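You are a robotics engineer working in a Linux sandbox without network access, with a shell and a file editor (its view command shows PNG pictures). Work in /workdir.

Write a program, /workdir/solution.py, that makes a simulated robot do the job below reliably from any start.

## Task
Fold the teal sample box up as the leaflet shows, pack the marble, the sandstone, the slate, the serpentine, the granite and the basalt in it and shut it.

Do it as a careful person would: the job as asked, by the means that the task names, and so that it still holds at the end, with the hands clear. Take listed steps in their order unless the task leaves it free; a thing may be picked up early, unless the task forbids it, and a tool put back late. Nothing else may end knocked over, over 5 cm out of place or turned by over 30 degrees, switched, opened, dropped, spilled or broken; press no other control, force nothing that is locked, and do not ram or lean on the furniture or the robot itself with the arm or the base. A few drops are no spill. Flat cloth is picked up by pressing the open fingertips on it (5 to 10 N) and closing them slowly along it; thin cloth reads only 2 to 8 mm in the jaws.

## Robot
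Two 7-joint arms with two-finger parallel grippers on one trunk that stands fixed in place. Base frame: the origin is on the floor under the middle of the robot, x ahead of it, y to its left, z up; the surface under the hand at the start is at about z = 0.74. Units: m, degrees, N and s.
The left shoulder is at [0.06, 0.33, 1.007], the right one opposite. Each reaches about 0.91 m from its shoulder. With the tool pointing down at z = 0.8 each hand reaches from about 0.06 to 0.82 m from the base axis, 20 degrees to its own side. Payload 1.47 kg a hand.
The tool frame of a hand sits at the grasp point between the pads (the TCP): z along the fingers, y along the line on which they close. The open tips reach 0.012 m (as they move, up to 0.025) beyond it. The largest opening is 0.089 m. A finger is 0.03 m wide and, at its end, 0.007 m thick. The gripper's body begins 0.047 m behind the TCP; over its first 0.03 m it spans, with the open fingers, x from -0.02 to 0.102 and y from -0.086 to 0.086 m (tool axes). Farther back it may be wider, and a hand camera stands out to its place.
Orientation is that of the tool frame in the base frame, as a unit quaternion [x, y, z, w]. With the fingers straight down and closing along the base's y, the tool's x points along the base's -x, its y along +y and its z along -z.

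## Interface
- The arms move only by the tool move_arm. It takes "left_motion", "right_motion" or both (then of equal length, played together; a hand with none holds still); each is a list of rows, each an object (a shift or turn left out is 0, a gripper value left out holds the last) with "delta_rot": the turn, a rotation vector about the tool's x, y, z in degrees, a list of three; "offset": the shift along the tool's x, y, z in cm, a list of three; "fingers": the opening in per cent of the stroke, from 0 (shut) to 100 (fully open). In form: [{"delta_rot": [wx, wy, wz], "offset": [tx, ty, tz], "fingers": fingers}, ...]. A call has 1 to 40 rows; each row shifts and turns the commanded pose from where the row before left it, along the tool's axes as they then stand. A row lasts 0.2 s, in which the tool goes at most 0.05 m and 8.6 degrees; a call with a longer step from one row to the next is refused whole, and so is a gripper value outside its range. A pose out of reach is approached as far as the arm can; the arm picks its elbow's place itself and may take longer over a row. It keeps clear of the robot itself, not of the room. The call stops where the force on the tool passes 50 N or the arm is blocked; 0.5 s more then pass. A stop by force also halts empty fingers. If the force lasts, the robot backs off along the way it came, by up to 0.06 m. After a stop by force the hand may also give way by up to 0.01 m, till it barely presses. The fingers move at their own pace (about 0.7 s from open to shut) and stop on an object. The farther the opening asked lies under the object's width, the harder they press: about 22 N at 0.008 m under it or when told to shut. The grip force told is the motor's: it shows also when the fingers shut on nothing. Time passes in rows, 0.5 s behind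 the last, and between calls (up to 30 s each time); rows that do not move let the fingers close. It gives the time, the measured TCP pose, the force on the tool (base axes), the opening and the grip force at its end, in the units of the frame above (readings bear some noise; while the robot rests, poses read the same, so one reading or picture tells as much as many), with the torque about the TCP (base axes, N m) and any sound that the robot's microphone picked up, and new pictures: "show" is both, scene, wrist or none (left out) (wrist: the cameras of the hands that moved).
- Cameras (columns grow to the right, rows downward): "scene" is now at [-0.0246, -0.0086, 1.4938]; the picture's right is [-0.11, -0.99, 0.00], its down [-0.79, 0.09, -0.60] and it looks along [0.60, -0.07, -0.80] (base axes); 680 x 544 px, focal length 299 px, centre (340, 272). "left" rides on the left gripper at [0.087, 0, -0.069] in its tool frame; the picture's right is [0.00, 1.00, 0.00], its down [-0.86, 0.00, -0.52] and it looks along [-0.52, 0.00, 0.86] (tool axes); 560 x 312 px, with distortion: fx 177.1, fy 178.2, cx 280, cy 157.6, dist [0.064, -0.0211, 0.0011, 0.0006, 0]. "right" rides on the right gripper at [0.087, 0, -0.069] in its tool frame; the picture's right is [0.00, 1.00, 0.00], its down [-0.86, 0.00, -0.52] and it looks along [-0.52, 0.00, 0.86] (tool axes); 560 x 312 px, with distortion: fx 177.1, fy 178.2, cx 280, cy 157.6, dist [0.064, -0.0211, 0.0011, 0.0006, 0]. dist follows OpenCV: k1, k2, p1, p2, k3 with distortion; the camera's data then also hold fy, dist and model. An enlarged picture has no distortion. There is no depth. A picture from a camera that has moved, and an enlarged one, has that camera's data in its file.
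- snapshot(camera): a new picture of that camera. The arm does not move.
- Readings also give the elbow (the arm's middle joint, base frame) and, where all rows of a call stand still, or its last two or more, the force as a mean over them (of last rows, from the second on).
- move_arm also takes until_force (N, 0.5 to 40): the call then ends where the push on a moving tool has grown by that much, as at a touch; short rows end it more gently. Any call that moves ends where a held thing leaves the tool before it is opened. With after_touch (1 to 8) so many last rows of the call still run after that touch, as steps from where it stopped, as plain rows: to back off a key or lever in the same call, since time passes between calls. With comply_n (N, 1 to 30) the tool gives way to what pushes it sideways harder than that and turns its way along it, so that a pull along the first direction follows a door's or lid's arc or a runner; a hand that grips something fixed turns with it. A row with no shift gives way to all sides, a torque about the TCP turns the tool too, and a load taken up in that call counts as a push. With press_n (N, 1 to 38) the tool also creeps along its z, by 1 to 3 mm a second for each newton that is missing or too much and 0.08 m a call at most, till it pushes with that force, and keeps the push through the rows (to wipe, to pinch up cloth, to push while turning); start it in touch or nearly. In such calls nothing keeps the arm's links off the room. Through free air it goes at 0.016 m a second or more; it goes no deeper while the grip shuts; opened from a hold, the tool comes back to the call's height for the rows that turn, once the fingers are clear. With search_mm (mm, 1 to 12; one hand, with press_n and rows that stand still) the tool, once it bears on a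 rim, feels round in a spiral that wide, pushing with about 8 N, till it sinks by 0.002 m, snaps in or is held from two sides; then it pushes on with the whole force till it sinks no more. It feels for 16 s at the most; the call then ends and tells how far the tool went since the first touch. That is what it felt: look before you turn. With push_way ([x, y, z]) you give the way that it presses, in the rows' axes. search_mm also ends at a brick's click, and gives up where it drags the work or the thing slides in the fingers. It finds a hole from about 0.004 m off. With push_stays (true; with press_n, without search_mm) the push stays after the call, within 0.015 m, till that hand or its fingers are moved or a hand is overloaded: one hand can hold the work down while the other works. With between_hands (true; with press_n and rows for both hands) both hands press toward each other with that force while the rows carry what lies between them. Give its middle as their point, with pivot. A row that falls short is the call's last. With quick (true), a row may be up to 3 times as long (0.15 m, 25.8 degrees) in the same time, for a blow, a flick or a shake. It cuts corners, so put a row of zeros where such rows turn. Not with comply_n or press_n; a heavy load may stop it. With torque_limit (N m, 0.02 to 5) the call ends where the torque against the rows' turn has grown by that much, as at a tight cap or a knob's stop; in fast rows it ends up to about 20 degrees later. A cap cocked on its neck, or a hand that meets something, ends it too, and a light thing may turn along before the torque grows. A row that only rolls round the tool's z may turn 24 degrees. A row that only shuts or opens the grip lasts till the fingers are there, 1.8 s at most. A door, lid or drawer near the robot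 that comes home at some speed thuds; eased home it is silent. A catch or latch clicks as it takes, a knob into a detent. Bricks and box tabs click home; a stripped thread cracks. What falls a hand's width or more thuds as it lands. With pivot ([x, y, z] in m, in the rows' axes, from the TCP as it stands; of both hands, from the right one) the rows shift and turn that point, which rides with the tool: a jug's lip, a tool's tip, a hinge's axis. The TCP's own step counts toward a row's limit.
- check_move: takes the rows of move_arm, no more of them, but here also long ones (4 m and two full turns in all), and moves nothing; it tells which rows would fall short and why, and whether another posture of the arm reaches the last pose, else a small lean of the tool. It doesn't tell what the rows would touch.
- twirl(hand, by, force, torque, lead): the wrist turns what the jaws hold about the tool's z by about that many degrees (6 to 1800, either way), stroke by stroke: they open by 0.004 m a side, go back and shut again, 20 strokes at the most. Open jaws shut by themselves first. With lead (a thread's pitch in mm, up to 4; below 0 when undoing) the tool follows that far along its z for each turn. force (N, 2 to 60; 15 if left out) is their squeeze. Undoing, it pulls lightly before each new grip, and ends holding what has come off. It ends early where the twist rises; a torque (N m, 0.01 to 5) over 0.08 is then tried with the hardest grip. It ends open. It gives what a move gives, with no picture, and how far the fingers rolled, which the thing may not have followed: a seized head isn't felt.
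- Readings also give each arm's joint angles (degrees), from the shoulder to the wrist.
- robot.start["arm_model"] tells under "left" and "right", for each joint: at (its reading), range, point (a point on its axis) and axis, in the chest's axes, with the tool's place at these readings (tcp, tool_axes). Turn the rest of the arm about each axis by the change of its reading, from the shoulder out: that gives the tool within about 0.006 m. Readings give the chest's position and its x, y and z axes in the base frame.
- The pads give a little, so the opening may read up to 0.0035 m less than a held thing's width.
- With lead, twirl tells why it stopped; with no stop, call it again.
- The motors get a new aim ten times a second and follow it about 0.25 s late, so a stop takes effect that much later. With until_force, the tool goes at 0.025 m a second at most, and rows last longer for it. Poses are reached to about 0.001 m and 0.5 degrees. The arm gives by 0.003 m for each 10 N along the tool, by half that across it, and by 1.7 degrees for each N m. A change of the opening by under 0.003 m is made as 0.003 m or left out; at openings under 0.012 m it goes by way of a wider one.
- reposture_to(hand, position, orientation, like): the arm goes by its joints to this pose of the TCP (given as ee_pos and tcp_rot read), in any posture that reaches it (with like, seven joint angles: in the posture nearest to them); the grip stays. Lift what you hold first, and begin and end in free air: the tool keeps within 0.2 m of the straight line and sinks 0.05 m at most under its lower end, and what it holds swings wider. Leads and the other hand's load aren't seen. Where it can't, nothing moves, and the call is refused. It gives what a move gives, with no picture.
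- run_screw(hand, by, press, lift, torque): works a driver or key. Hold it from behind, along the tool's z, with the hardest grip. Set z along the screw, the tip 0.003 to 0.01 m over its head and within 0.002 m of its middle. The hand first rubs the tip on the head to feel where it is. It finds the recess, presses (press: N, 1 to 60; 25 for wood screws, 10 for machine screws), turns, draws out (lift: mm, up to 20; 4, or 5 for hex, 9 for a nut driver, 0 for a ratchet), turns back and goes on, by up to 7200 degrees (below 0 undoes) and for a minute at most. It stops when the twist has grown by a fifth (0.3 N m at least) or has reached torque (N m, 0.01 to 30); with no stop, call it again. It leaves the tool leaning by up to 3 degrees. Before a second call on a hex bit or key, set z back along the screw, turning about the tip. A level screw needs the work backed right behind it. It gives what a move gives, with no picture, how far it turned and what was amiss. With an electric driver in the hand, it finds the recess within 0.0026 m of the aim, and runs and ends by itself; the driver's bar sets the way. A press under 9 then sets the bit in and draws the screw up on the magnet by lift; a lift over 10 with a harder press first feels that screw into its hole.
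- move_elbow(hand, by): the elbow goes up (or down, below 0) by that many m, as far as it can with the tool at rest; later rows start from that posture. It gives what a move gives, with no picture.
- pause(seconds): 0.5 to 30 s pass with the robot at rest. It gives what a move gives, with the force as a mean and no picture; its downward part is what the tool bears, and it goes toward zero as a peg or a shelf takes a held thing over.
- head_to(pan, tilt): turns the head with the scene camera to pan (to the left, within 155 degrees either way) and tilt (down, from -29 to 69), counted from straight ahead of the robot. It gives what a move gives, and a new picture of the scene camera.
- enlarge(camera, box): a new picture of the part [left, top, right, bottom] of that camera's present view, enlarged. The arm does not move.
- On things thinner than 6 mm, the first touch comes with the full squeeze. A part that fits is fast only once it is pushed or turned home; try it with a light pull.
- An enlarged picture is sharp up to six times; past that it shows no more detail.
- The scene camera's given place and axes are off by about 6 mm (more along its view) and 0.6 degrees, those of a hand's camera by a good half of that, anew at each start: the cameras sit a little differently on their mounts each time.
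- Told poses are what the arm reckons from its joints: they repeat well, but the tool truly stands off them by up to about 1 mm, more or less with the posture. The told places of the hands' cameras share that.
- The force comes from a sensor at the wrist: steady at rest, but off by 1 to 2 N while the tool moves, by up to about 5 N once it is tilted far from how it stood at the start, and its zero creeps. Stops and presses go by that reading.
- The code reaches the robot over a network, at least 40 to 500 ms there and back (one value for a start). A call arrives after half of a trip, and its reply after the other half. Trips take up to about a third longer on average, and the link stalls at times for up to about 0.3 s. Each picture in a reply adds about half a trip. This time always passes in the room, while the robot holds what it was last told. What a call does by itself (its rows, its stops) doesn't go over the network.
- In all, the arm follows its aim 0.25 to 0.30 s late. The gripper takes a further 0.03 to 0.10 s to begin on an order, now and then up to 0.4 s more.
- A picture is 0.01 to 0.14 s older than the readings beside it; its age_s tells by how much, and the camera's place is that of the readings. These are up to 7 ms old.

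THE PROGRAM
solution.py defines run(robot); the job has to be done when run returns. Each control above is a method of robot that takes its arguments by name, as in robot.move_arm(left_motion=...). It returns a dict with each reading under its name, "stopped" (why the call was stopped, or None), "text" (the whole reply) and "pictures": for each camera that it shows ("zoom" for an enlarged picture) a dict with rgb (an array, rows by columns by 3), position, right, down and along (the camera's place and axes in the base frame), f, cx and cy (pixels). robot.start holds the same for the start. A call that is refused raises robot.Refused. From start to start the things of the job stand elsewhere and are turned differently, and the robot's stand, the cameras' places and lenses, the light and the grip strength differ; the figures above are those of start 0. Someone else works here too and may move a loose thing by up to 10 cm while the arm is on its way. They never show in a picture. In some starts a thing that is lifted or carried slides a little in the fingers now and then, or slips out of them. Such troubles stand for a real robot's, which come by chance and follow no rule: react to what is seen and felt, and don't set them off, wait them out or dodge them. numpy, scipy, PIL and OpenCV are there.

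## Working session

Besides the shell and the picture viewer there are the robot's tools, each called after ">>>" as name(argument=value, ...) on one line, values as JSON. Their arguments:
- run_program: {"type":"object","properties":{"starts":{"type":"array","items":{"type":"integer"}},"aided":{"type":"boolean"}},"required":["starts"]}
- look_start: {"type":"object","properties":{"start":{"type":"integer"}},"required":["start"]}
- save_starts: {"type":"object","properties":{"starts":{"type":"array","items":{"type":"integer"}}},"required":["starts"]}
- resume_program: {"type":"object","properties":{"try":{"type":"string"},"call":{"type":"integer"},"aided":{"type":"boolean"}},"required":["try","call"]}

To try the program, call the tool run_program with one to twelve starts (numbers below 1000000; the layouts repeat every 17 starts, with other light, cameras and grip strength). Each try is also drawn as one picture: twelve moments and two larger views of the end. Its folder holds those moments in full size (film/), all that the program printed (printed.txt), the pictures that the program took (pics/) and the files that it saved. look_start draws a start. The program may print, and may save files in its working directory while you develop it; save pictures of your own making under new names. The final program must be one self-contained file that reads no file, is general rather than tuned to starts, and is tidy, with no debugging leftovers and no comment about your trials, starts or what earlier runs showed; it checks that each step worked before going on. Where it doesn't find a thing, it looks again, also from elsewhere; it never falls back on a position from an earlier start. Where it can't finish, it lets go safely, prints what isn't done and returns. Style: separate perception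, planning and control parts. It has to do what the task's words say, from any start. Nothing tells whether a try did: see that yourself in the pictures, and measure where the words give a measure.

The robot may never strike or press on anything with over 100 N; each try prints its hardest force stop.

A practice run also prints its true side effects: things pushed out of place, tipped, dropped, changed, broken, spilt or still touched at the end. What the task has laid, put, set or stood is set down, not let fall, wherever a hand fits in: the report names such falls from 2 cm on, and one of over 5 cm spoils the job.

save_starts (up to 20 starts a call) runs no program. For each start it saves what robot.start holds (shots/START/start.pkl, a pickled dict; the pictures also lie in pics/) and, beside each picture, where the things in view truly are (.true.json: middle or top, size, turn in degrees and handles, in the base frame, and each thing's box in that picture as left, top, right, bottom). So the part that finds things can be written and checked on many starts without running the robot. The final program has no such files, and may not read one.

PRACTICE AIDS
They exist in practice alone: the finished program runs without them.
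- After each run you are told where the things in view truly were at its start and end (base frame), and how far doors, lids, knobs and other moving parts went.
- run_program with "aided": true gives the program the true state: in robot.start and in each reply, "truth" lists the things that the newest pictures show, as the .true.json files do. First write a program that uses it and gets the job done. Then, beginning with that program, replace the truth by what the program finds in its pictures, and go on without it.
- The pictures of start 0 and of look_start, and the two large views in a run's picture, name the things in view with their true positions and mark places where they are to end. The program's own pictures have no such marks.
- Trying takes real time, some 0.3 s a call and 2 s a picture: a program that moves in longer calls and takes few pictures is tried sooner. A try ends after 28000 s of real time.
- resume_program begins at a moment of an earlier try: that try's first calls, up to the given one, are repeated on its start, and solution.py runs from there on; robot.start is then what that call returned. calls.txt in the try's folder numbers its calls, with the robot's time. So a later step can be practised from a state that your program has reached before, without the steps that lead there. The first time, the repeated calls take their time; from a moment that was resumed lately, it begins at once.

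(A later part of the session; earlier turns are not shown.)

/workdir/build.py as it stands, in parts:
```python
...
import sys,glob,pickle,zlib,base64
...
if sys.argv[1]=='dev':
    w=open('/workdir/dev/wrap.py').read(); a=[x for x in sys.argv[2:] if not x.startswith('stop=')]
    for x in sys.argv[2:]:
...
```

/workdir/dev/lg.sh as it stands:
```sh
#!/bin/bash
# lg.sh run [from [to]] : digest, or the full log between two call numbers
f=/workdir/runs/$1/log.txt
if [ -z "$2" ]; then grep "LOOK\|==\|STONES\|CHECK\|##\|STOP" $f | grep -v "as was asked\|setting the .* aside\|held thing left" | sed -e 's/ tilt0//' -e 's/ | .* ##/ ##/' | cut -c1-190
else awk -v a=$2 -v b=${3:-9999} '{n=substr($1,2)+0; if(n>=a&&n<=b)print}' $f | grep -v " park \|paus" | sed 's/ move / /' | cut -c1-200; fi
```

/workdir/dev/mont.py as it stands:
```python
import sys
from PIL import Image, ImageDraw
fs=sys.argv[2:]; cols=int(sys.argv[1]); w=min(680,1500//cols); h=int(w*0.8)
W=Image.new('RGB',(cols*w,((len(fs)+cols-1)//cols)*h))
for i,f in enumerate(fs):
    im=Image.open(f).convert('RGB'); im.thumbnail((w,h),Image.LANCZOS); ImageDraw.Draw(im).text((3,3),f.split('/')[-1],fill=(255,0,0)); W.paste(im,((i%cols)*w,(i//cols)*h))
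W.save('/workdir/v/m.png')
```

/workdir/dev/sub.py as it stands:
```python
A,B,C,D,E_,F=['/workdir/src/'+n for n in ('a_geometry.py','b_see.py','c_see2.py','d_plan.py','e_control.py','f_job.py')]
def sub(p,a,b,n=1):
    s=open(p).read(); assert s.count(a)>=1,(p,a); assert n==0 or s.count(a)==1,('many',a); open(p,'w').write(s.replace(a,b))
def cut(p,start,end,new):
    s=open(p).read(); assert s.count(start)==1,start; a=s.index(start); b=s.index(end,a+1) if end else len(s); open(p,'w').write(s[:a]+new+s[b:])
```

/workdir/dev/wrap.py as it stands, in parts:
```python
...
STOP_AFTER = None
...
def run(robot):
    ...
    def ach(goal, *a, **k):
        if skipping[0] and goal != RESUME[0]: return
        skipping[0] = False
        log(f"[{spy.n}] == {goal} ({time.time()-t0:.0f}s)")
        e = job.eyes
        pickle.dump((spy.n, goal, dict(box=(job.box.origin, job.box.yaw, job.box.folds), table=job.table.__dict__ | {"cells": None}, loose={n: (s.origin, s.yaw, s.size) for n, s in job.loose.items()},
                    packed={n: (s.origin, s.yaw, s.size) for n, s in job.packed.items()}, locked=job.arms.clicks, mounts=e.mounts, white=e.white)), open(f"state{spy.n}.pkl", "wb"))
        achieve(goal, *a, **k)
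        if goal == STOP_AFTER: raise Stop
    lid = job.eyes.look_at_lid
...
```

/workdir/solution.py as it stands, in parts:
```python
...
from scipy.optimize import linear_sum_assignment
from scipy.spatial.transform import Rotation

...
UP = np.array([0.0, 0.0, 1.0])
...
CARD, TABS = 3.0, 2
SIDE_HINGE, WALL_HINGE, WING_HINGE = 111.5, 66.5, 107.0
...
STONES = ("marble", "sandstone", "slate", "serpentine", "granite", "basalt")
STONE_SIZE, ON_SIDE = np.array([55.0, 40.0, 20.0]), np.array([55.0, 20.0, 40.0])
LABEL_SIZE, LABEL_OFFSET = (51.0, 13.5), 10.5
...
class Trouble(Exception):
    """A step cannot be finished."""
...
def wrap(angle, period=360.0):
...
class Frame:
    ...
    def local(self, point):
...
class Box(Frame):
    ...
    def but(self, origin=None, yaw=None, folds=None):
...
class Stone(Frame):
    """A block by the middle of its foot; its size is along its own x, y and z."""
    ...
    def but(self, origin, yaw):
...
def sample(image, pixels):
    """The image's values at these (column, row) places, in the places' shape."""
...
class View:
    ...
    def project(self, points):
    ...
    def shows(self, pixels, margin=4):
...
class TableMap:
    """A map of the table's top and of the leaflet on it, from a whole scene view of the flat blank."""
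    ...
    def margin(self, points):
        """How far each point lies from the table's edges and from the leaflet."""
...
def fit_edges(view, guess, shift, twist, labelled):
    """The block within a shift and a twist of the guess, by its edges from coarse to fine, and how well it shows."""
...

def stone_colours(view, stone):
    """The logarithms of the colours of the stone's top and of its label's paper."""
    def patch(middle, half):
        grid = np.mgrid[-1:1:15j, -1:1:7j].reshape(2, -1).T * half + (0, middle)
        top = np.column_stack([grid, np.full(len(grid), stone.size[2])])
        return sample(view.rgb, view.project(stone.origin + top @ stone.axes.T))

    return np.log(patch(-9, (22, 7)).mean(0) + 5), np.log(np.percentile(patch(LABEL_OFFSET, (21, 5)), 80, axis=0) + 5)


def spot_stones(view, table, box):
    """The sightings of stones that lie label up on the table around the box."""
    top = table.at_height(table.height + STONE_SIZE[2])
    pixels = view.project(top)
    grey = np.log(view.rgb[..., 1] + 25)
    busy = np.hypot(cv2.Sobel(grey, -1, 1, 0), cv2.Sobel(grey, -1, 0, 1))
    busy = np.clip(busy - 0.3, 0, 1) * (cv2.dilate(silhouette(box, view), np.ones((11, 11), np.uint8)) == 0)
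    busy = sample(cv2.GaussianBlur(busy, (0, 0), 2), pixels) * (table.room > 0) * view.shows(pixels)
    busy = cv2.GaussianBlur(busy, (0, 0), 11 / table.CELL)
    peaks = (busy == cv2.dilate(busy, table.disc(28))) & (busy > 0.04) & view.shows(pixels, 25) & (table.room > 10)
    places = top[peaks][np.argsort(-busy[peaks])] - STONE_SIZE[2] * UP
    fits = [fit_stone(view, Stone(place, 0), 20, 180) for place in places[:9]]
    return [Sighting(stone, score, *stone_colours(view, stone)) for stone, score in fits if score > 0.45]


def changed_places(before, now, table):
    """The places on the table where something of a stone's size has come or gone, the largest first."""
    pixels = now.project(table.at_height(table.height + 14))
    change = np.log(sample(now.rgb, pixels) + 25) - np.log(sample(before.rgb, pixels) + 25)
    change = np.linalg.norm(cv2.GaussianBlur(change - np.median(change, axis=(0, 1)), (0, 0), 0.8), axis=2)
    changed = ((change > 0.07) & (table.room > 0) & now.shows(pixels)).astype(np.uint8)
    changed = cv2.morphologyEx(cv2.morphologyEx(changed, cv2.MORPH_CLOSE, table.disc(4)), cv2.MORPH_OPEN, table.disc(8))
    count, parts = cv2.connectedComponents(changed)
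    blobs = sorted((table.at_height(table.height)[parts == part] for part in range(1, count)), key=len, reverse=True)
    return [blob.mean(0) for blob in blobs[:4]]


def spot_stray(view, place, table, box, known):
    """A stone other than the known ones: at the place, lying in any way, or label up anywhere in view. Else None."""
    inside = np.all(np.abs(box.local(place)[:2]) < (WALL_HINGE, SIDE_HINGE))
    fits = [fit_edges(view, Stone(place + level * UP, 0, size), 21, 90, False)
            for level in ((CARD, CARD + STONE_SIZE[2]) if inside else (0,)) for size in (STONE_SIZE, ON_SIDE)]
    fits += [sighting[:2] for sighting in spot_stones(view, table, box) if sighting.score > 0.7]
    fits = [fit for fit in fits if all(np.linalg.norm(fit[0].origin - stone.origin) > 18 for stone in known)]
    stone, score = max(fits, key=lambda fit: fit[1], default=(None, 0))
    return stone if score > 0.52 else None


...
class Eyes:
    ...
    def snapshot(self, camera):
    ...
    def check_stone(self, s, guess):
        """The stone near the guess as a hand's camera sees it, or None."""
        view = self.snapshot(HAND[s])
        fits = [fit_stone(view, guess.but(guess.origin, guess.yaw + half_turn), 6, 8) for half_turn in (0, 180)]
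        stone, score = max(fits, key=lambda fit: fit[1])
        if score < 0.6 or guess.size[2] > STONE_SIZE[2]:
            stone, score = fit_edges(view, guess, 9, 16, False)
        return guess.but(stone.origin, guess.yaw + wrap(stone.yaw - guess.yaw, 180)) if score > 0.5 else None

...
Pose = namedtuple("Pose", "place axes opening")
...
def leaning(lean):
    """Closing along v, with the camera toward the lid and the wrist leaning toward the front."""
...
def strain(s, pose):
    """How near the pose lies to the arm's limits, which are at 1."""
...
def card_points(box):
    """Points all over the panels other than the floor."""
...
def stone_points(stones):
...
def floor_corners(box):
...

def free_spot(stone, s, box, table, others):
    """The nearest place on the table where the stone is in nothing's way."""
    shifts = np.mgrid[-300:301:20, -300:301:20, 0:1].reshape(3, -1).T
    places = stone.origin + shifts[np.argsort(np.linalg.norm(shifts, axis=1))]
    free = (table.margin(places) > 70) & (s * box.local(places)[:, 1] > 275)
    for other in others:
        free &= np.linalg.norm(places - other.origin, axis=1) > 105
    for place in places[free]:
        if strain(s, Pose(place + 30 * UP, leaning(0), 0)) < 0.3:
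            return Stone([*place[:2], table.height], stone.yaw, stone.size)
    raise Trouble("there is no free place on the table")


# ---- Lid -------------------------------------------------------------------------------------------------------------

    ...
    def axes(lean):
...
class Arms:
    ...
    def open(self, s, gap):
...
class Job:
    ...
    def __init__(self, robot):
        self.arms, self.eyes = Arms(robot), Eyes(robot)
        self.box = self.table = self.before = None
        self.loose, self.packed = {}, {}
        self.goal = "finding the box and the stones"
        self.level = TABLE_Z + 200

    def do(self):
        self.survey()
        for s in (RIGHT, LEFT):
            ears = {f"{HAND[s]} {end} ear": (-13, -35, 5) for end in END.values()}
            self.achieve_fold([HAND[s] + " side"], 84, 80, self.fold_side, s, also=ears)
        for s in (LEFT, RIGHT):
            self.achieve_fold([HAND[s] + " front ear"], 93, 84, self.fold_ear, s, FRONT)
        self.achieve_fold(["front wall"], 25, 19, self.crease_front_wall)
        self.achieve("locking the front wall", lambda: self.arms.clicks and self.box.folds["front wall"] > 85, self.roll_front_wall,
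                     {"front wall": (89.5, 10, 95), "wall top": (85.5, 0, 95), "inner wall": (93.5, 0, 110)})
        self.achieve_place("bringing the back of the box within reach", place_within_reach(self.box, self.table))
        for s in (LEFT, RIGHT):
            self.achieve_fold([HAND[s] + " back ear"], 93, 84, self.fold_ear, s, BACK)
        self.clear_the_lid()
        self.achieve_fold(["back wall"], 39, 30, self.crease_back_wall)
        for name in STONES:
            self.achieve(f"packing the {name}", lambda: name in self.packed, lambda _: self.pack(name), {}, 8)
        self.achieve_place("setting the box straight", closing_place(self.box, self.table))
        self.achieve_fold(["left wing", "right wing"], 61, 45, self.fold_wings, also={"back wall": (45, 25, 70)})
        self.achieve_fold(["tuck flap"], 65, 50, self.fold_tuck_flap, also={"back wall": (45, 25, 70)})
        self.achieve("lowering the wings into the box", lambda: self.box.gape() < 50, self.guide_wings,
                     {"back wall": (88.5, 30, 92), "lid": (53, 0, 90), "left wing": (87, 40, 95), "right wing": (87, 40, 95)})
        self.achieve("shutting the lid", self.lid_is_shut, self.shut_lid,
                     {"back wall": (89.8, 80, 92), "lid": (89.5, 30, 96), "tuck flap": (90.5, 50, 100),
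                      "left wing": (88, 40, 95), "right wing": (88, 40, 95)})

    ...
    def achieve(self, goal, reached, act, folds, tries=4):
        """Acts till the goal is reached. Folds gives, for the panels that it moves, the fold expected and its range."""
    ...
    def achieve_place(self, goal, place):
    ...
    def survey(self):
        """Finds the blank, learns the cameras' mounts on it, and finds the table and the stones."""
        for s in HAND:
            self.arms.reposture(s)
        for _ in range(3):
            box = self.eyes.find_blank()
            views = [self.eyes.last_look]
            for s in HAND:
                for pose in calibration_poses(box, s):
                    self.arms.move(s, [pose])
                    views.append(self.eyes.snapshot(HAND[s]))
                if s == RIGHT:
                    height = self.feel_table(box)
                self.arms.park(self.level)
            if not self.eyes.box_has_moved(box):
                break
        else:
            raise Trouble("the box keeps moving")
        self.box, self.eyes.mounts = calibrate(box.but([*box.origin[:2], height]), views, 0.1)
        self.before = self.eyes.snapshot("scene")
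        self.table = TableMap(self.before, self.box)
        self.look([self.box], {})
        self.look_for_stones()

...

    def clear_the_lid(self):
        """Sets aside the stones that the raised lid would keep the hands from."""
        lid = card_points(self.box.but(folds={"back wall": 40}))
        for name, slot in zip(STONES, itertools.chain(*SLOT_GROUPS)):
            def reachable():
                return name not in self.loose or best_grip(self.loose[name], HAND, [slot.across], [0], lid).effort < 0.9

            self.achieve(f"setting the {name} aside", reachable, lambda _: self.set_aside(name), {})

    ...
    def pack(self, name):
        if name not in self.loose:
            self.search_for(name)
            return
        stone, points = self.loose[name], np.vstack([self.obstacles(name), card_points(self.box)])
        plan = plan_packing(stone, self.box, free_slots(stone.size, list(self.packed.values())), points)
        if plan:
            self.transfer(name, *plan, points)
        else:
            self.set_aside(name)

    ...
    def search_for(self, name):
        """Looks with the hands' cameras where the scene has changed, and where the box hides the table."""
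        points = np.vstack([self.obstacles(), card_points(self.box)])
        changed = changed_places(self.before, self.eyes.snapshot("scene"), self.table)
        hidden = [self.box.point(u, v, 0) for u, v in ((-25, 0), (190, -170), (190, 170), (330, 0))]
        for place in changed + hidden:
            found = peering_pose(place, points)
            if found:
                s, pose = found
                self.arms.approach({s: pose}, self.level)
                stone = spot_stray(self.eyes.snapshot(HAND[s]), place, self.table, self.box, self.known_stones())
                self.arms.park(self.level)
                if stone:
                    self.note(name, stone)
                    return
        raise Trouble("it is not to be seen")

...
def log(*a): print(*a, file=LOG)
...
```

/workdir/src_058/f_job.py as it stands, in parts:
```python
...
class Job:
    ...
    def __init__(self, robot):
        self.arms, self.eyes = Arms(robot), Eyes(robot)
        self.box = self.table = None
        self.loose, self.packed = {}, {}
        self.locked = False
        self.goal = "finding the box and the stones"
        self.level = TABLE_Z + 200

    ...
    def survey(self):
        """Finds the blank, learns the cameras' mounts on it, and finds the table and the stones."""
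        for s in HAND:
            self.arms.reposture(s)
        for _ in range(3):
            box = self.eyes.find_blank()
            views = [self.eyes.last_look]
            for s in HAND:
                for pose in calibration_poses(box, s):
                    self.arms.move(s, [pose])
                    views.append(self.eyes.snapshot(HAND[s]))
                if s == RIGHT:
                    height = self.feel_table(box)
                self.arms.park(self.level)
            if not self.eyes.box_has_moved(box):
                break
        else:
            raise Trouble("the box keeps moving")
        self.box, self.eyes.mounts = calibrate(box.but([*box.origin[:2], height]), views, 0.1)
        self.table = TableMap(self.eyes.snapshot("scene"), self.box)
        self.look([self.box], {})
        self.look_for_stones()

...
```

>>> resume_program(try="058_start28", call=229, aided=true)

```text
start 28: the program ran to its end; ended at 747 s after 115 calls; force stops 0; side effects: marble was let fall 5 cm into its place; picture: runs/062_start28/film.png
truly, at the start (base frame, m): teal sample box middle [0.544, -0.064, 0.741], turned -119.0 degrees; marble middle [0.479, 0.24, 0.75], turned 34.0 degrees; teal sample box inside top [0.545, -0.065, 0.743], turned -119.0 degrees; sandstone middle [0.453, -0.313, 0.75], turned 160.0 degrees; slate middle [0.37, -0.245, 0.75], turned 158.0 degrees; serpentine middle [0.532, 0.163, 0.75], turned -85.0 degrees; granite middle [0.488, 0.344, 0.75], turned 25.0 degrees; basalt middle [0.579, -0.305, 0.75], turned 109.0 degrees; teal sample box right side middle [0.478, -0.184, 0.741], turned to 0.0 degrees (shut 90.0, open 0.0); teal sample box right front ear middle [0.397, -0.14, 0.741], turned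 to -0.0 degrees (shut 90.0, open 0.0); teal sample box right back ear middle [0.558, -0.228, 0.741], turned to 0.0 degrees (shut 90.0, open 0.0); teal sample box inner wall middle [0.413, 0.008, 0.741], turned to -0.0 degrees (shut 90.0, open 0.0); teal sample box right lid wing middle [0.643, -0.262, 0.741], turned to 0.0 degrees (shut 90.0, open 0.0); teal sample box wall top middle [0.438, -0.006, 0.741], turned to -0.0 degrees (shut 90.0, open 0.0); teal sample box left front ear middle [0.529, 0.101, 0.741], turned to -0.0 degrees (shut 90.0, open 0.0); teal sample box front wall middle [0.463, -0.02, 0.741], turned to -0.0 degrees (shut 90.0, open 0.0)
truly, at the end (base frame, m): teal sample box middle [0.512, -0.039, 0.741], turned -120.0 degrees; marble middle [0.492, 0.167, 0.762], turned 30.0 degrees; teal sample box inside top [0.514, -0.04, 0.743], turned -120.0 degrees; sandstone middle [0.453, -0.313, 0.75], turned 160.0 degrees; slate middle [0.37, -0.245, 0.75], turned 158.0 degrees; serpentine middle [0.533, 0.163, 0.75], turned -85.0 degrees; granite middle [0.488, 0.344, 0.75], turned 25.0 degrees; basalt middle [0.579, -0.305, 0.75], turned 109.0 degrees; teal sample box right lid wing middle [0.585, -0.226, 0.814], turned to 0.5 degrees (shut 90.0, open 0.0); teal sample box right side middle [0.457, -0.135, 0.767], turned to 89.8 degrees (shut 90.0, open 0.0); teal sample box right back ear middle [0.525, -0.142, 0.767], turned to 90.3 degrees (shut 90.0, open 0.0)
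truly, parts that move: teal sample box right side turns from 90 (shut) to 0 (open) degrees: 0 at the start, 0 to 89.8 on the way, 89.8 at the end; teal sample box right front ear turns from 90 (shut) to 0 (open) degrees: -0 at the start, -0 to -0 on the way, -0 at the end; teal sample box right back ear turns from 90 (shut) to 0 (open) degrees: 0 at the start, 0 to 90.3 on the way, 90.3 at the end; teal sample box inner wall turns from 90 (shut) to 0 (open) degrees: -0 at the start, -0 to 91.6 on the way, 91.6 at the end; teal sample box right lid wing turns from 90 (shut) to 0 (open) degrees: 0 at the start, 0 to 0.5 on the way, 0.5 at the end; teal sample box wall top turns from 90 (shut) to 0 (open) degrees: -0 at the start, -0 to 87.6 on the way, 87.6 at the end; teal sample box left front ear turns from 90 (shut) to 0 (open) degrees: -0 at the start, -0 to 89.6 on the way, 89.6 at the end; teal sample box front wall turns from 90 (shut) to 0 (open) degrees: -0 at the start, -0 to 89.4 on the way, 89.4 at the end
While packing the marble: dropped
While packing the marble: the fingers came down on something
While packing the marble: there is no free place on the table
While packing the marble: there is no free place on the table
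While packing the marble: there is no free place on the table
While packing the marble: there is no free place on the table
Not done: packing the marble (8 tries failed). Not packed: marble, sandstone, slate, serpentine, granite, basalt. The box is not shut.
```

```bash
cd /workdir && dev/lg.sh 062_start28 | grep -v "LOOK\|STONES" | cut -c1-190 | head -30; cd runs/062_start28/pics; ls | grep -v "zoom\|json" | tail -30 | tr '\n' ' '; python3 ../../../dev/mont.py 2 $(ls | grep "left.png" | tail -4)
```

```text
[4] == packing the marble (2s)
[0] CHECK dropped marble at [-104.5  169.4   92.6]
[31] CHECK noted marb[ 9.7 12.8]-5 [55. 40. 20.] [-120.4  179.1    0. ] 65 False [[0.49, 0.163, 0.762], 22]
[65] CHECK noted marb[ 12.1 -16.6]-34 [55. 20. 40.] [-103.9  159.5   -0. ] 26 False [[0.492, 0.167, 0.762], 23]
275_scene.png 279_scene.png 281_left.png 301_scene.png 303_left.png 317_scene.png 319_left.png 335_scene.png 337_left.png 
```

View /workdir/v/m.png

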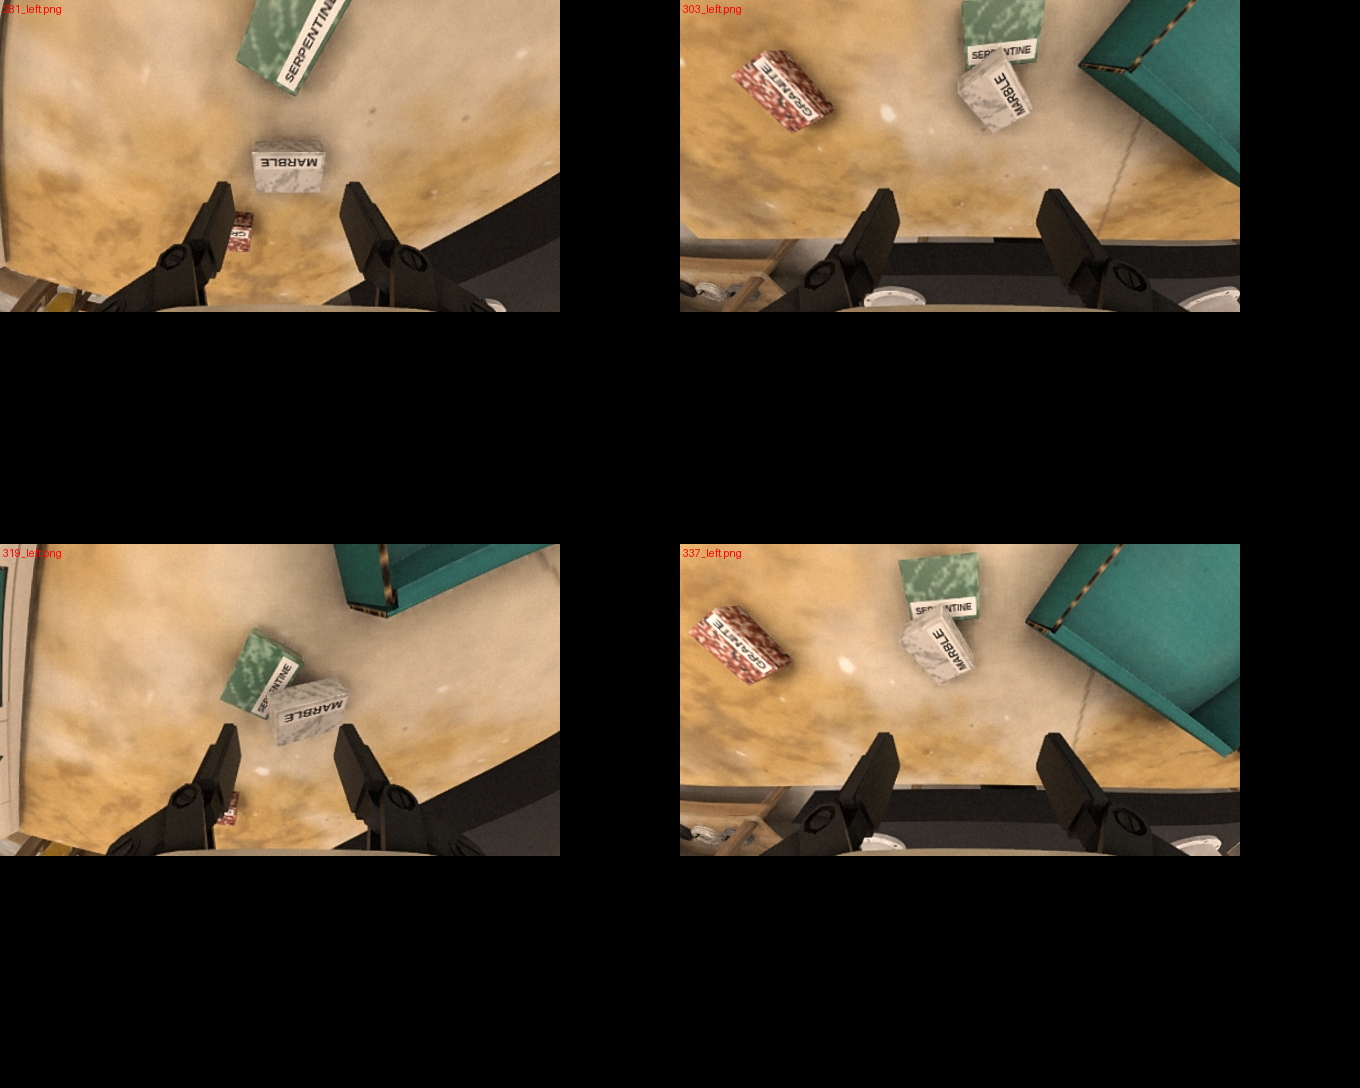

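```bash
cd /workdir && cat > /tmp/e.py <<'E'
exec(open('/workdir/dev/sub.py').read())
cut(C,"    inside = np.all(np.abs(box.local(place)","    fits += [sighting",'''    ground = place + CARD * UP * np.all(np.abs(box.local(place)[:2]) < (WALL_HINGE, SIDE_HINGE))
    fits = []
    for level, size in ((0, STONE_SIZE), (0, ON_SIDE), (10, STONE_SIZE), (20, STONE_SIZE)):
        stone, score = fit_edges(view, Stone(ground + level * UP, 0, size), 21, 90, False)
        fits.append((stone, score - 0.03 * (level > 0)))
''')
sub(C,"at the place, lying in any way, or label up anywhere in view. Else None.","at the place, however it lies, or label up anywhere in view; else None.")
sub(C,"for blob in blobs[:4]]","for blob in blobs[:12]]")
cut(D,"def free_spot(","# ---- Lid",'''def free_spot(stone, s, box, table, others):
    """The place on the table, within the hand's easy reach, where the stone is least in anything's way."""
    shifts = np.mgrid[-300:301:20, -300:301:20, 0:1].reshape(3, -1).T
    places = np.array([*stone.origin[:2], table.height]) + shifts
    taken = np.vstack([card_points(box), floor_corners(box), stone_points(others)])
    room = np.minimum(KDTree(taken[:, :2]).query(places[:, :2])[0], table.margin(places) + 10)
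    crowding = np.maximum(0, 80 - room) + 0.2 * np.maximum(0, 275 - s * box.local(places)[:, 1])
    for index in np.argsort(crowding + np.linalg.norm(shifts, axis=1) / 100):
        if room[index] > 48 and strain(s, Pose(places[index] + 30 * UP, leaning(0), 0)) < 0.3:
            return stone.but(places[index], stone.yaw)
    raise Trouble("there is no free place on the table")


''')
sub(D,"card_points(box), floor_corners(box), stone_points(others)]","card_points(box), [box.origin], stone_points(others)]")
sub(D,"np.vstack([card_points(box), [box.origin], stone_points(others)])","np.vstack([card_points(box), box.origin, stone_points(others)])")
sub(A,"from scipy.spatial.transform","from scipy.spatial import KDTree\nfrom scipy.spatial.transform")
cut(F,'''        for name in STONES:
            self.achieve(f"packing''',"        self.achieve_place(\"setting the box",'''        self.pack_stones()
''')
sub(F,"    def clear_the_lid(self):",'''    def pack_stones(self):
        """Packs the stones in their order. One that cannot be got at waits till the others are out of its way."""
        def achieve_packing(name):
            self.achieve(f"packing the {name}", lambda: name in self.packed, lambda _: self.pack(name), {}, 5)

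        for name in STONES:
            with suppress(Trouble):
                achieve_packing(name)
        for name in STONES:
            achieve_packing(name)

    def clear_the_lid(self):''')
sub(F,"self.box = self.table = self.before = None","self.box = self.table = None")
sub(F,"self.loose, self.packed = {}, {}","self.loose, self.packed, self.scene_before = {}, {}, {}")
sub(F,'''        self.before = self.eyes.snapshot("scene")
        self.table = TableMap(self.before, self.box)
''','''        self.table = TableMap(self.eyes.snapshot("scene"), self.box)
''')
sub(F,'''        self.before = self.eyes.snapshot("scene")
''','''        self.scene_before[name] = self.eyes.snapshot("scene")
''')
sub(F,'''        changed = changed_places(self.before, self.eyes.snapshot("scene"), self.table)
''','''        now = self.eyes.snapshot("scene")
        changed = changed_places(self.scene_before.get(name, now), now, self.table)
''')
sub(F,'''        if name not in self.loose:
            self.search_for(name)
            return
''','''        if name not in self.loose:
            self.search_for(name)
        if name in self.packed:
            return
''')
W='/workdir/dev/wrap.py'
sub(W,"        if goal == STOP_AFTER: raise Stop","        if goal == STOP_AFTER: raise Stop")
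E
python3 /tmp/e.py; python3 build.py dev 058_start28 229 "stop=setting the box straight" && cat dev/x_drop.py >> solution.py
```

```text
229 packing the marble
```

>>> resume_program(try="058_start28", call=229, aided=true)

```text
start 28: the program ran to its end; ended at 1435 s after 434 calls; force stops 0; side effects: fs slate was dropped, not set down; sandstone was let fall 4 cm into its place; slate was let fall 6 cm into its place; serpentine was let fall 4 cm into its place; picture: runs/063_start28/film.png
truly, at the start (base frame, m): teal sample box middle [0.544, -0.064, 0.741], turned -119.0 degrees; marble middle [0.479, 0.24, 0.75], turned 34.0 degrees; teal sample box inside top [0.545, -0.065, 0.743], turned -119.0 degrees; sandstone middle [0.453, -0.313, 0.75], turned 160.0 degrees; slate middle [0.37, -0.245, 0.75], turned 158.0 degrees; serpentine middle [0.532, 0.163, 0.75], turned -85.0 degrees; granite middle [0.488, 0.344, 0.75], turned 25.0 degrees; basalt middle [0.579, -0.305, 0.75], turned 109.0 degrees; teal sample box right side middle [0.478, -0.184, 0.741], turned to 0.0 degrees (shut 90.0, open 0.0); teal sample box right front ear middle [0.397, -0.14, 0.741], turned to -0.0 degrees (shut 90.0, open 0.0); teal sample box right back ear middle [0.558, -0.228, 0.741], turned to 0.0 degrees (shut 90.0, open 0.0); teal sample box inner wall middle [0.413, 0.008, 0.741], turned to -0.0 degrees (shut 90.0, open 0.0); teal sample box right lid wing middle [0.643, -0.262, 0.741], turned to 0.0 degrees (shut 90.0, open 0.0); teal sample box wall top middle [0.438, -0.006, 0.741], turned to -0.0 degrees (shut 90.0, open 0.0); teal sample box left front ear middle [0.529, 0.101, 0.741], turned to -0.0 degrees (shut 90.0, open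 0.0); teal sample box front wall middle [0.463, -0.02, 0.741], turned to -0.0 degrees (shut 90.0, open 0.0)
truly, at the end (base frame, m): 
truly, parts that move: teal sample box right side turns from 90 (shut) to 0 (open) degrees: 0 at the start, 0 to 89.8 on the way, 89.7 at the end; teal sample box right front ear turns from 90 (shut) to 0 (open) degrees: -0 at the start, -0 to -0 on the way, -0 at the end; teal sample box right back ear turns from 90 (shut) to 0 (open) degrees: 0 at the start, 0 to 90.3 on the way, 85.9 at the end; teal sample box inner wall turns from 90 (shut) to 0 (open) degrees: -0 at the start, -0 to 91.7 on the way, 91.7 at the end; teal sample box right lid wing turns from 90 (shut) to 0 (open) degrees: 0 at the start, 0 to 0.5 on the way, 0.5 at the end; teal sample box wall top turns from 90 (shut) to 0 (open) degrees: -0 at the start, -0 to 87.6 on the way, 87.5 at the end; teal sample box left front ear turns from 90 (shut) to 0 (open) degrees: -0 at the start, -0 to 89.6 on the way, 89.6 at the end; teal sample box front wall turns from 90 (shut) to 0 (open) degrees: -0 at the start, -0 to 89.4 on the way, 89.4 at the end
While packing the marble: dropped
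While packing the sandstone: dropped
While packing the slate: dropped
While packing the serpentine: dropped
While packing the serpentine: the fingers came down on something
While packing the granite: dropped
While packing the granite: it came down on something
While packing the granite: it came down on something
While packing the granite: it came down on something
While packing the granite: it came down on something
While packing the basalt: dropped
While packing the basalt: it came down on something
While packing the basalt: it came down on something
While packing the basalt: it came down on something
While packing the basalt: it came down on something
While packing the granite: it came down on something
While packing the granite: it came down on something
While packing the granite: it came down on something
While packing the granite: it came down on something
While packing the granite: it came down on something
Not done: packing the granite (5 tries failed). Not packed: granite, basalt. The box is not shut.
```

```bash
cd /workdir && dev/lg.sh 063_start28 | grep -v "LOOK\|STONES" | cut -c1-190 | head -40; grep "set_down.*STOP" runs/063_start28/log.txt | cut -c1-90; cd runs/063_start28/pics; python3 ../../../dev/mont.py 2 $(ls | grep "left.png\|right.png" | sort -n | sed -n '5p;7p;9p;11p;13p;14p') 
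```

```text
[4] == packing the marble (3s)
[0] CHECK dropped marble at [-103.8  169.7   92.3]
[35] CHECK noted marb[ 1.4 -1.1]0 [55. 40. 20.] [-150.9  418.3    0. ] 46 False [[0.592, 0.399, 0.75], 0]
[55] CHECK noted marb[ 0.9 -1.3]-1 [55. 40. 20.] [27.9 61.5  3. ] 88 True [[0.568, 0.001, 0.753], 0]
[61] == packing the sandstone (72s)
[0] CHECK dropped sandstone at [  40.6 -108.8   93.3]
[88] CHECK noted sand[ 0.7 -0.7]0 [55. 40. 20.] [ 29.2 -39.9   3. ] -88 True [[0.519, -0.087, 0.753], 180]
[91] == packing the slate (122s)
[0] CHECK dropped slate at [-23.1 -61.1  92.8]
[123] CHECK noted slat[1.9 0.3]-1 [55. 40. 20.] [-20.4 -59.6   3. ] -88 True [[0.465, -0.08, 0.753], 0]
[126] == packing the serpentine (179s)
[0] CHECK dropped serpentine at [-34.9  85.4  93.4]
[158] CHECK noted serp[23.6 -9.7]1 [55. 40. 20.] [-14.2  86.3   3. ] -88 False [[0.522, 0.053, 0.769], 45]
[182] CHECK noted serp[ -32.4 -100.7]63 [55. 20. 40.] [-17.  -20.4   3. ] -27 True [[0.522, 0.053, 0.769], 44]
[185] == packing the granite (270s)
[0] CHECK dropped granite at [-58.2 106.9  92.7]
[267] == packing the basalt (360s)
[0] CHECK dropped basalt at [ 212.6 -278.2   61.4]
[349] == packing the marble (453s)
[349] == packing the sandstone (453s)
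[349] == packing the slate (453s)
[349] == packing the serpentine (453s)
[349] == packing the granite (453s)
[31] move set_down | l6 [-152.9  417.     6.6] F[ 0.  -0.2  0. ] g39.9 STOP stopped in row
[51] move set_down | l6 [26.7 61.3  9.3] F[ 0.4 -0.1 -0.1] g55.1 STOP stopped in row 6 (le
[208] move set_down | l11 [-23.   60.7  29. ] F[-0.2 -0.7  0.2] g55.1 STOP stopped in row 
[225] move set_down | l11 [-22.7  60.6  28.9] F[ 0.1 -0.4  0.5] g55.1 STOP stopped in row 
[242] move set_down | l11 [-22.5  60.3  29. ] F[ 0.2 -0.3 -0.1] g55.1 STOP stopped in row 
[259] move set_down | l11 [-22.9  60.7  29.5] F[-0.2 -0.1 -0.2] g55.1 STOP stopped in row 
[290] move set_down | r11 [-23.  61.  29.] F[0.5 0.7 0.4] g54.7 STOP stopped in row 10 (ri
[307] move set_down | r11 [-22.9  61.2  29.7] F[0.6 0.8 0.2] g54.7 STOP stopped in row 10 
[324] move set_down | r11 [-23.4  61.3  29.7] F[0.3 0.6 0.9] g54.7 STOP stopped in row 11 
[341] move set_down | r11 [-23.3  61.4  29.2] F[0.3 0.5 0.5] g55.1 STOP stopped in row 11 
[358] move set_down | l11 [-23.2  59.9  29.4] F[-0.2 -0.5  0.2] g55.1 STOP stopped in row 
[375] move set_down | l11 [-22.8  61.1  28.8] F[-0.2 -0.6  0.5] g55.1 STOP stopped in row 
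[392] move set_down | l11 [-23.1  60.3  29. ] F[-0.3 -0.5  0.3] g55.1 STOP stopped in row 
[409] move set_down | l11 [-22.6  60.8  29.2] F[-0.1 -0.3  0. ] g55.1 STOP stopped in row 
[426] move set_down | l11 [-22.6  60.5  29.2] F[ 0.3 -0.7  0.8] g55.1 STOP stopped in row 
```

View /workdir/v/m.png

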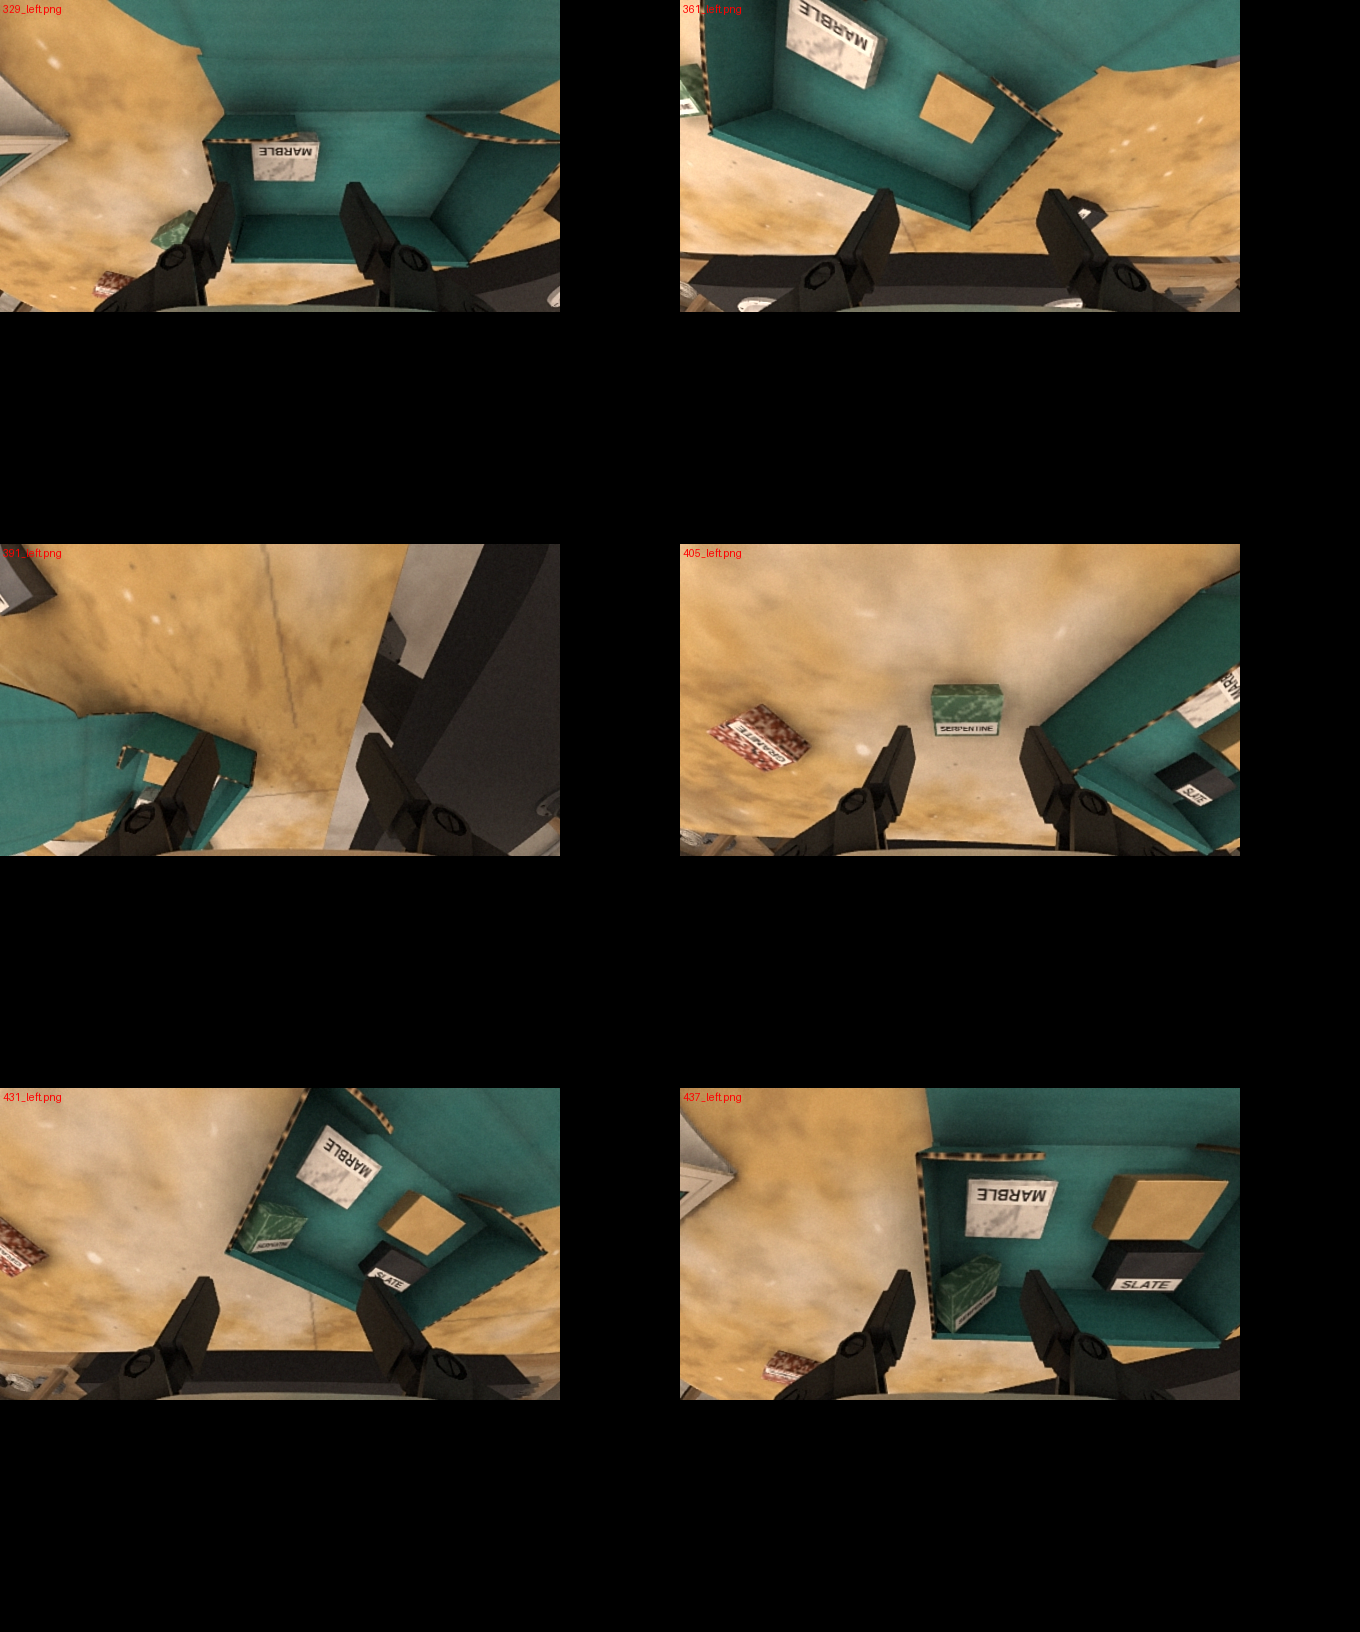

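```bash
cd /workdir && cat > /tmp/e.py <<'E'
exec(open('/workdir/dev/sub.py').read())
cut(C,"def stone_colours(","def spot_stones(",'''def top_pixels(view, stone, middle, half):
    """The pixels of a grid over a strip of the stone's top, given by its middle along y and its half size."""
    grid = np.mgrid[-1:1:15j, -1:1:7j].reshape(2, -1).T * half + (0, middle)
    return view.project(stone.origin + np.column_stack([grid, np.full(len(grid), stone.size[2])]) @ stone.axes.T)


def stone_colours(view, stone):
    """The logarithms of the colours of the stone's top and of its label's paper."""
    top = sample(view.rgb, top_pixels(view, stone, -9, (22, 7))).mean(0)
    paper = np.percentile(sample(view.rgb, top_pixels(view, stone, LABEL_OFFSET, (21, 5))), 80, axis=0)
    return np.log(top + 5), np.log(paper + 5)


def fit_bare(view, guess, shift, twist):
    """The stone within a shift and a twist of the guess, whichever face is up, and how well it shows."""
    stone, score = fit_edges(view, guess, shift, twist, False)
    card = np.mean(sample(view.teal, top_pixels(view, stone, 0, stone.size[:2] / 2 - 2)) > 0.7)
    return stone, score - max(0, card - 0.15)


''')
sub(C,"fit_edges(view, Stone(ground + level * UP, 0, size), 21, 90, False)","fit_bare(view, Stone(ground + level * UP, 0, size), 21, 90)")
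sub(C,"fit_edges(view, guess, 9, 16, False)","fit_bare(view, guess, 9, 16)")
E
python3 /tmp/e.py; awk 'length>120 {print FILENAME": "FNR": "$0}' src/*.py; python3 build.py final; python3 -m pyflakes solution.py 2>&1 | head; python3 - <<'E'
import re
s=open('/workdir/solution.py').read()
for n in set(re.findall(r'def (\w+)',s))|set(re.findall(r'\b([A-Z][A-Z_]{2,})\b',s)):
    if len(re.findall(r'\b'+n+r'\b',s))<2: print('unused',n)
E
```

```text
src/a_geometry.py: 94:             panels[f"{hand} {end} ear"] = Panel(hand + " side", (EAR_HINGE[e], 0), (e, 0), ear * (e, s) + (EAR_HINGE[e], 0))
src/b_see.py: 50:             x, y = (x * gain + 2 * p1 * x * y + p2 * (r2 + 2 * x * x), y * gain + p1 * (r2 + 2 * y * y) + 2 * p2 * x * y)
src/b_see.py: 103:         face, through = (self.panel_at(eyes[..., :2] + depth[..., None] * ways[..., :2]) == own for depth in (near, far))
src/b_see.py: 214:     spread = np.concatenate([[30, 30, height_doubt, 5]] + [mount_spread * (1 if name == "scene" else 0.6) for name in cameras]
src/d_plan.py: 92:     blocks = [(-FINGER_HALF, half, tip - 40, FINGER_HALF, half + 7, tip), (-8, half, tip - 40, 8, half + FINGER_BACK, tip - 8),
src/d_plan.py: 93:               (-FINGER_HALF, 0, tip - 52, FINGER_HALF, half + 20, tip - 40), (-FINGER_HALF, 0, -47, FINGER_HALF, body, tip - 52),
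src/d_plan.py: 94:               (-20, 0, -150, 30, body, -47), (30, 0, -101, 106, 25, -66), (-57, 0, -123, -20, 35, -83), (-50, 0, -260, 50, 50, -123)]
src/d_plan.py: 257:         touch = np.array([-WALL_HINGE + 7.5 * sin(top) + radius * sin(angle), 52 + 7.5 * cos(top) + radius * cos(angle)])
src/d_plan.py: 352:     for rise, via in itertools.product((30, 64, 90, 130, 170), ([], [(last[0], wide)], [(first[0], wide), (last[0], wide)])):
src/d_plan.py: 399:         return tip_pose(box, (u + 1.5 + back - gap / 2, s * 137, w - np.interp(angle, (40, 88), (20, 27)) + rise), axes, gap)
src/d_plan.py: 403:         return tip_pose(box, (hinge[0], s * WING_HINGE, hinge[1] + rise) + swing @ (0, s * 30, 0), swing @ axes, gap, opening)
src/e_control.py: 74:         done = min([len(legs)] + [int(row) for row in re.findall(r"row (\d+)", stopped)[:1] + [row for row, _ in missed]])
src/f_job.py: 25:         self.achieve("locking the front wall", lambda: self.arms.clicks and self.box.folds["front wall"] > 85, self.roll_front_wall,
src/f_job.py: 37:                      {"back wall": (88.5, 30, 92), "lid": (53, 0, 90), "left wing": (87, 40, 95), "right wing": (87, 40, 95)})
src/f_job.py: 69:             self.look([guess.but(self.box.origin, self.box.yaw) for guess in guesses], {name: fold[1:] for name, fold in folds.items()})
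src/f_job.py: 75:         self.achieve("folding the " + " and the ".join(names), lambda: all(self.box.folds[name] > least for name in names),
src/f_job.py: 80:         self.achieve(goal, lambda: np.linalg.norm(self.box.origin - place.origin) < 10 and abs(self.box.yaw - place.yaw) < 3,
python3.13: No module named pyflakes
unused on_level
unused BORDER_REPLICATE
unused TM_CCOEFF_NORMED
unused TCP
unused MORPH_CLOSE
unused FONT_HERSHEY_SIMPLEX
unused INTER_AREA
unused INTER_LINEAR
unused MORPH_ELLIPSE
```

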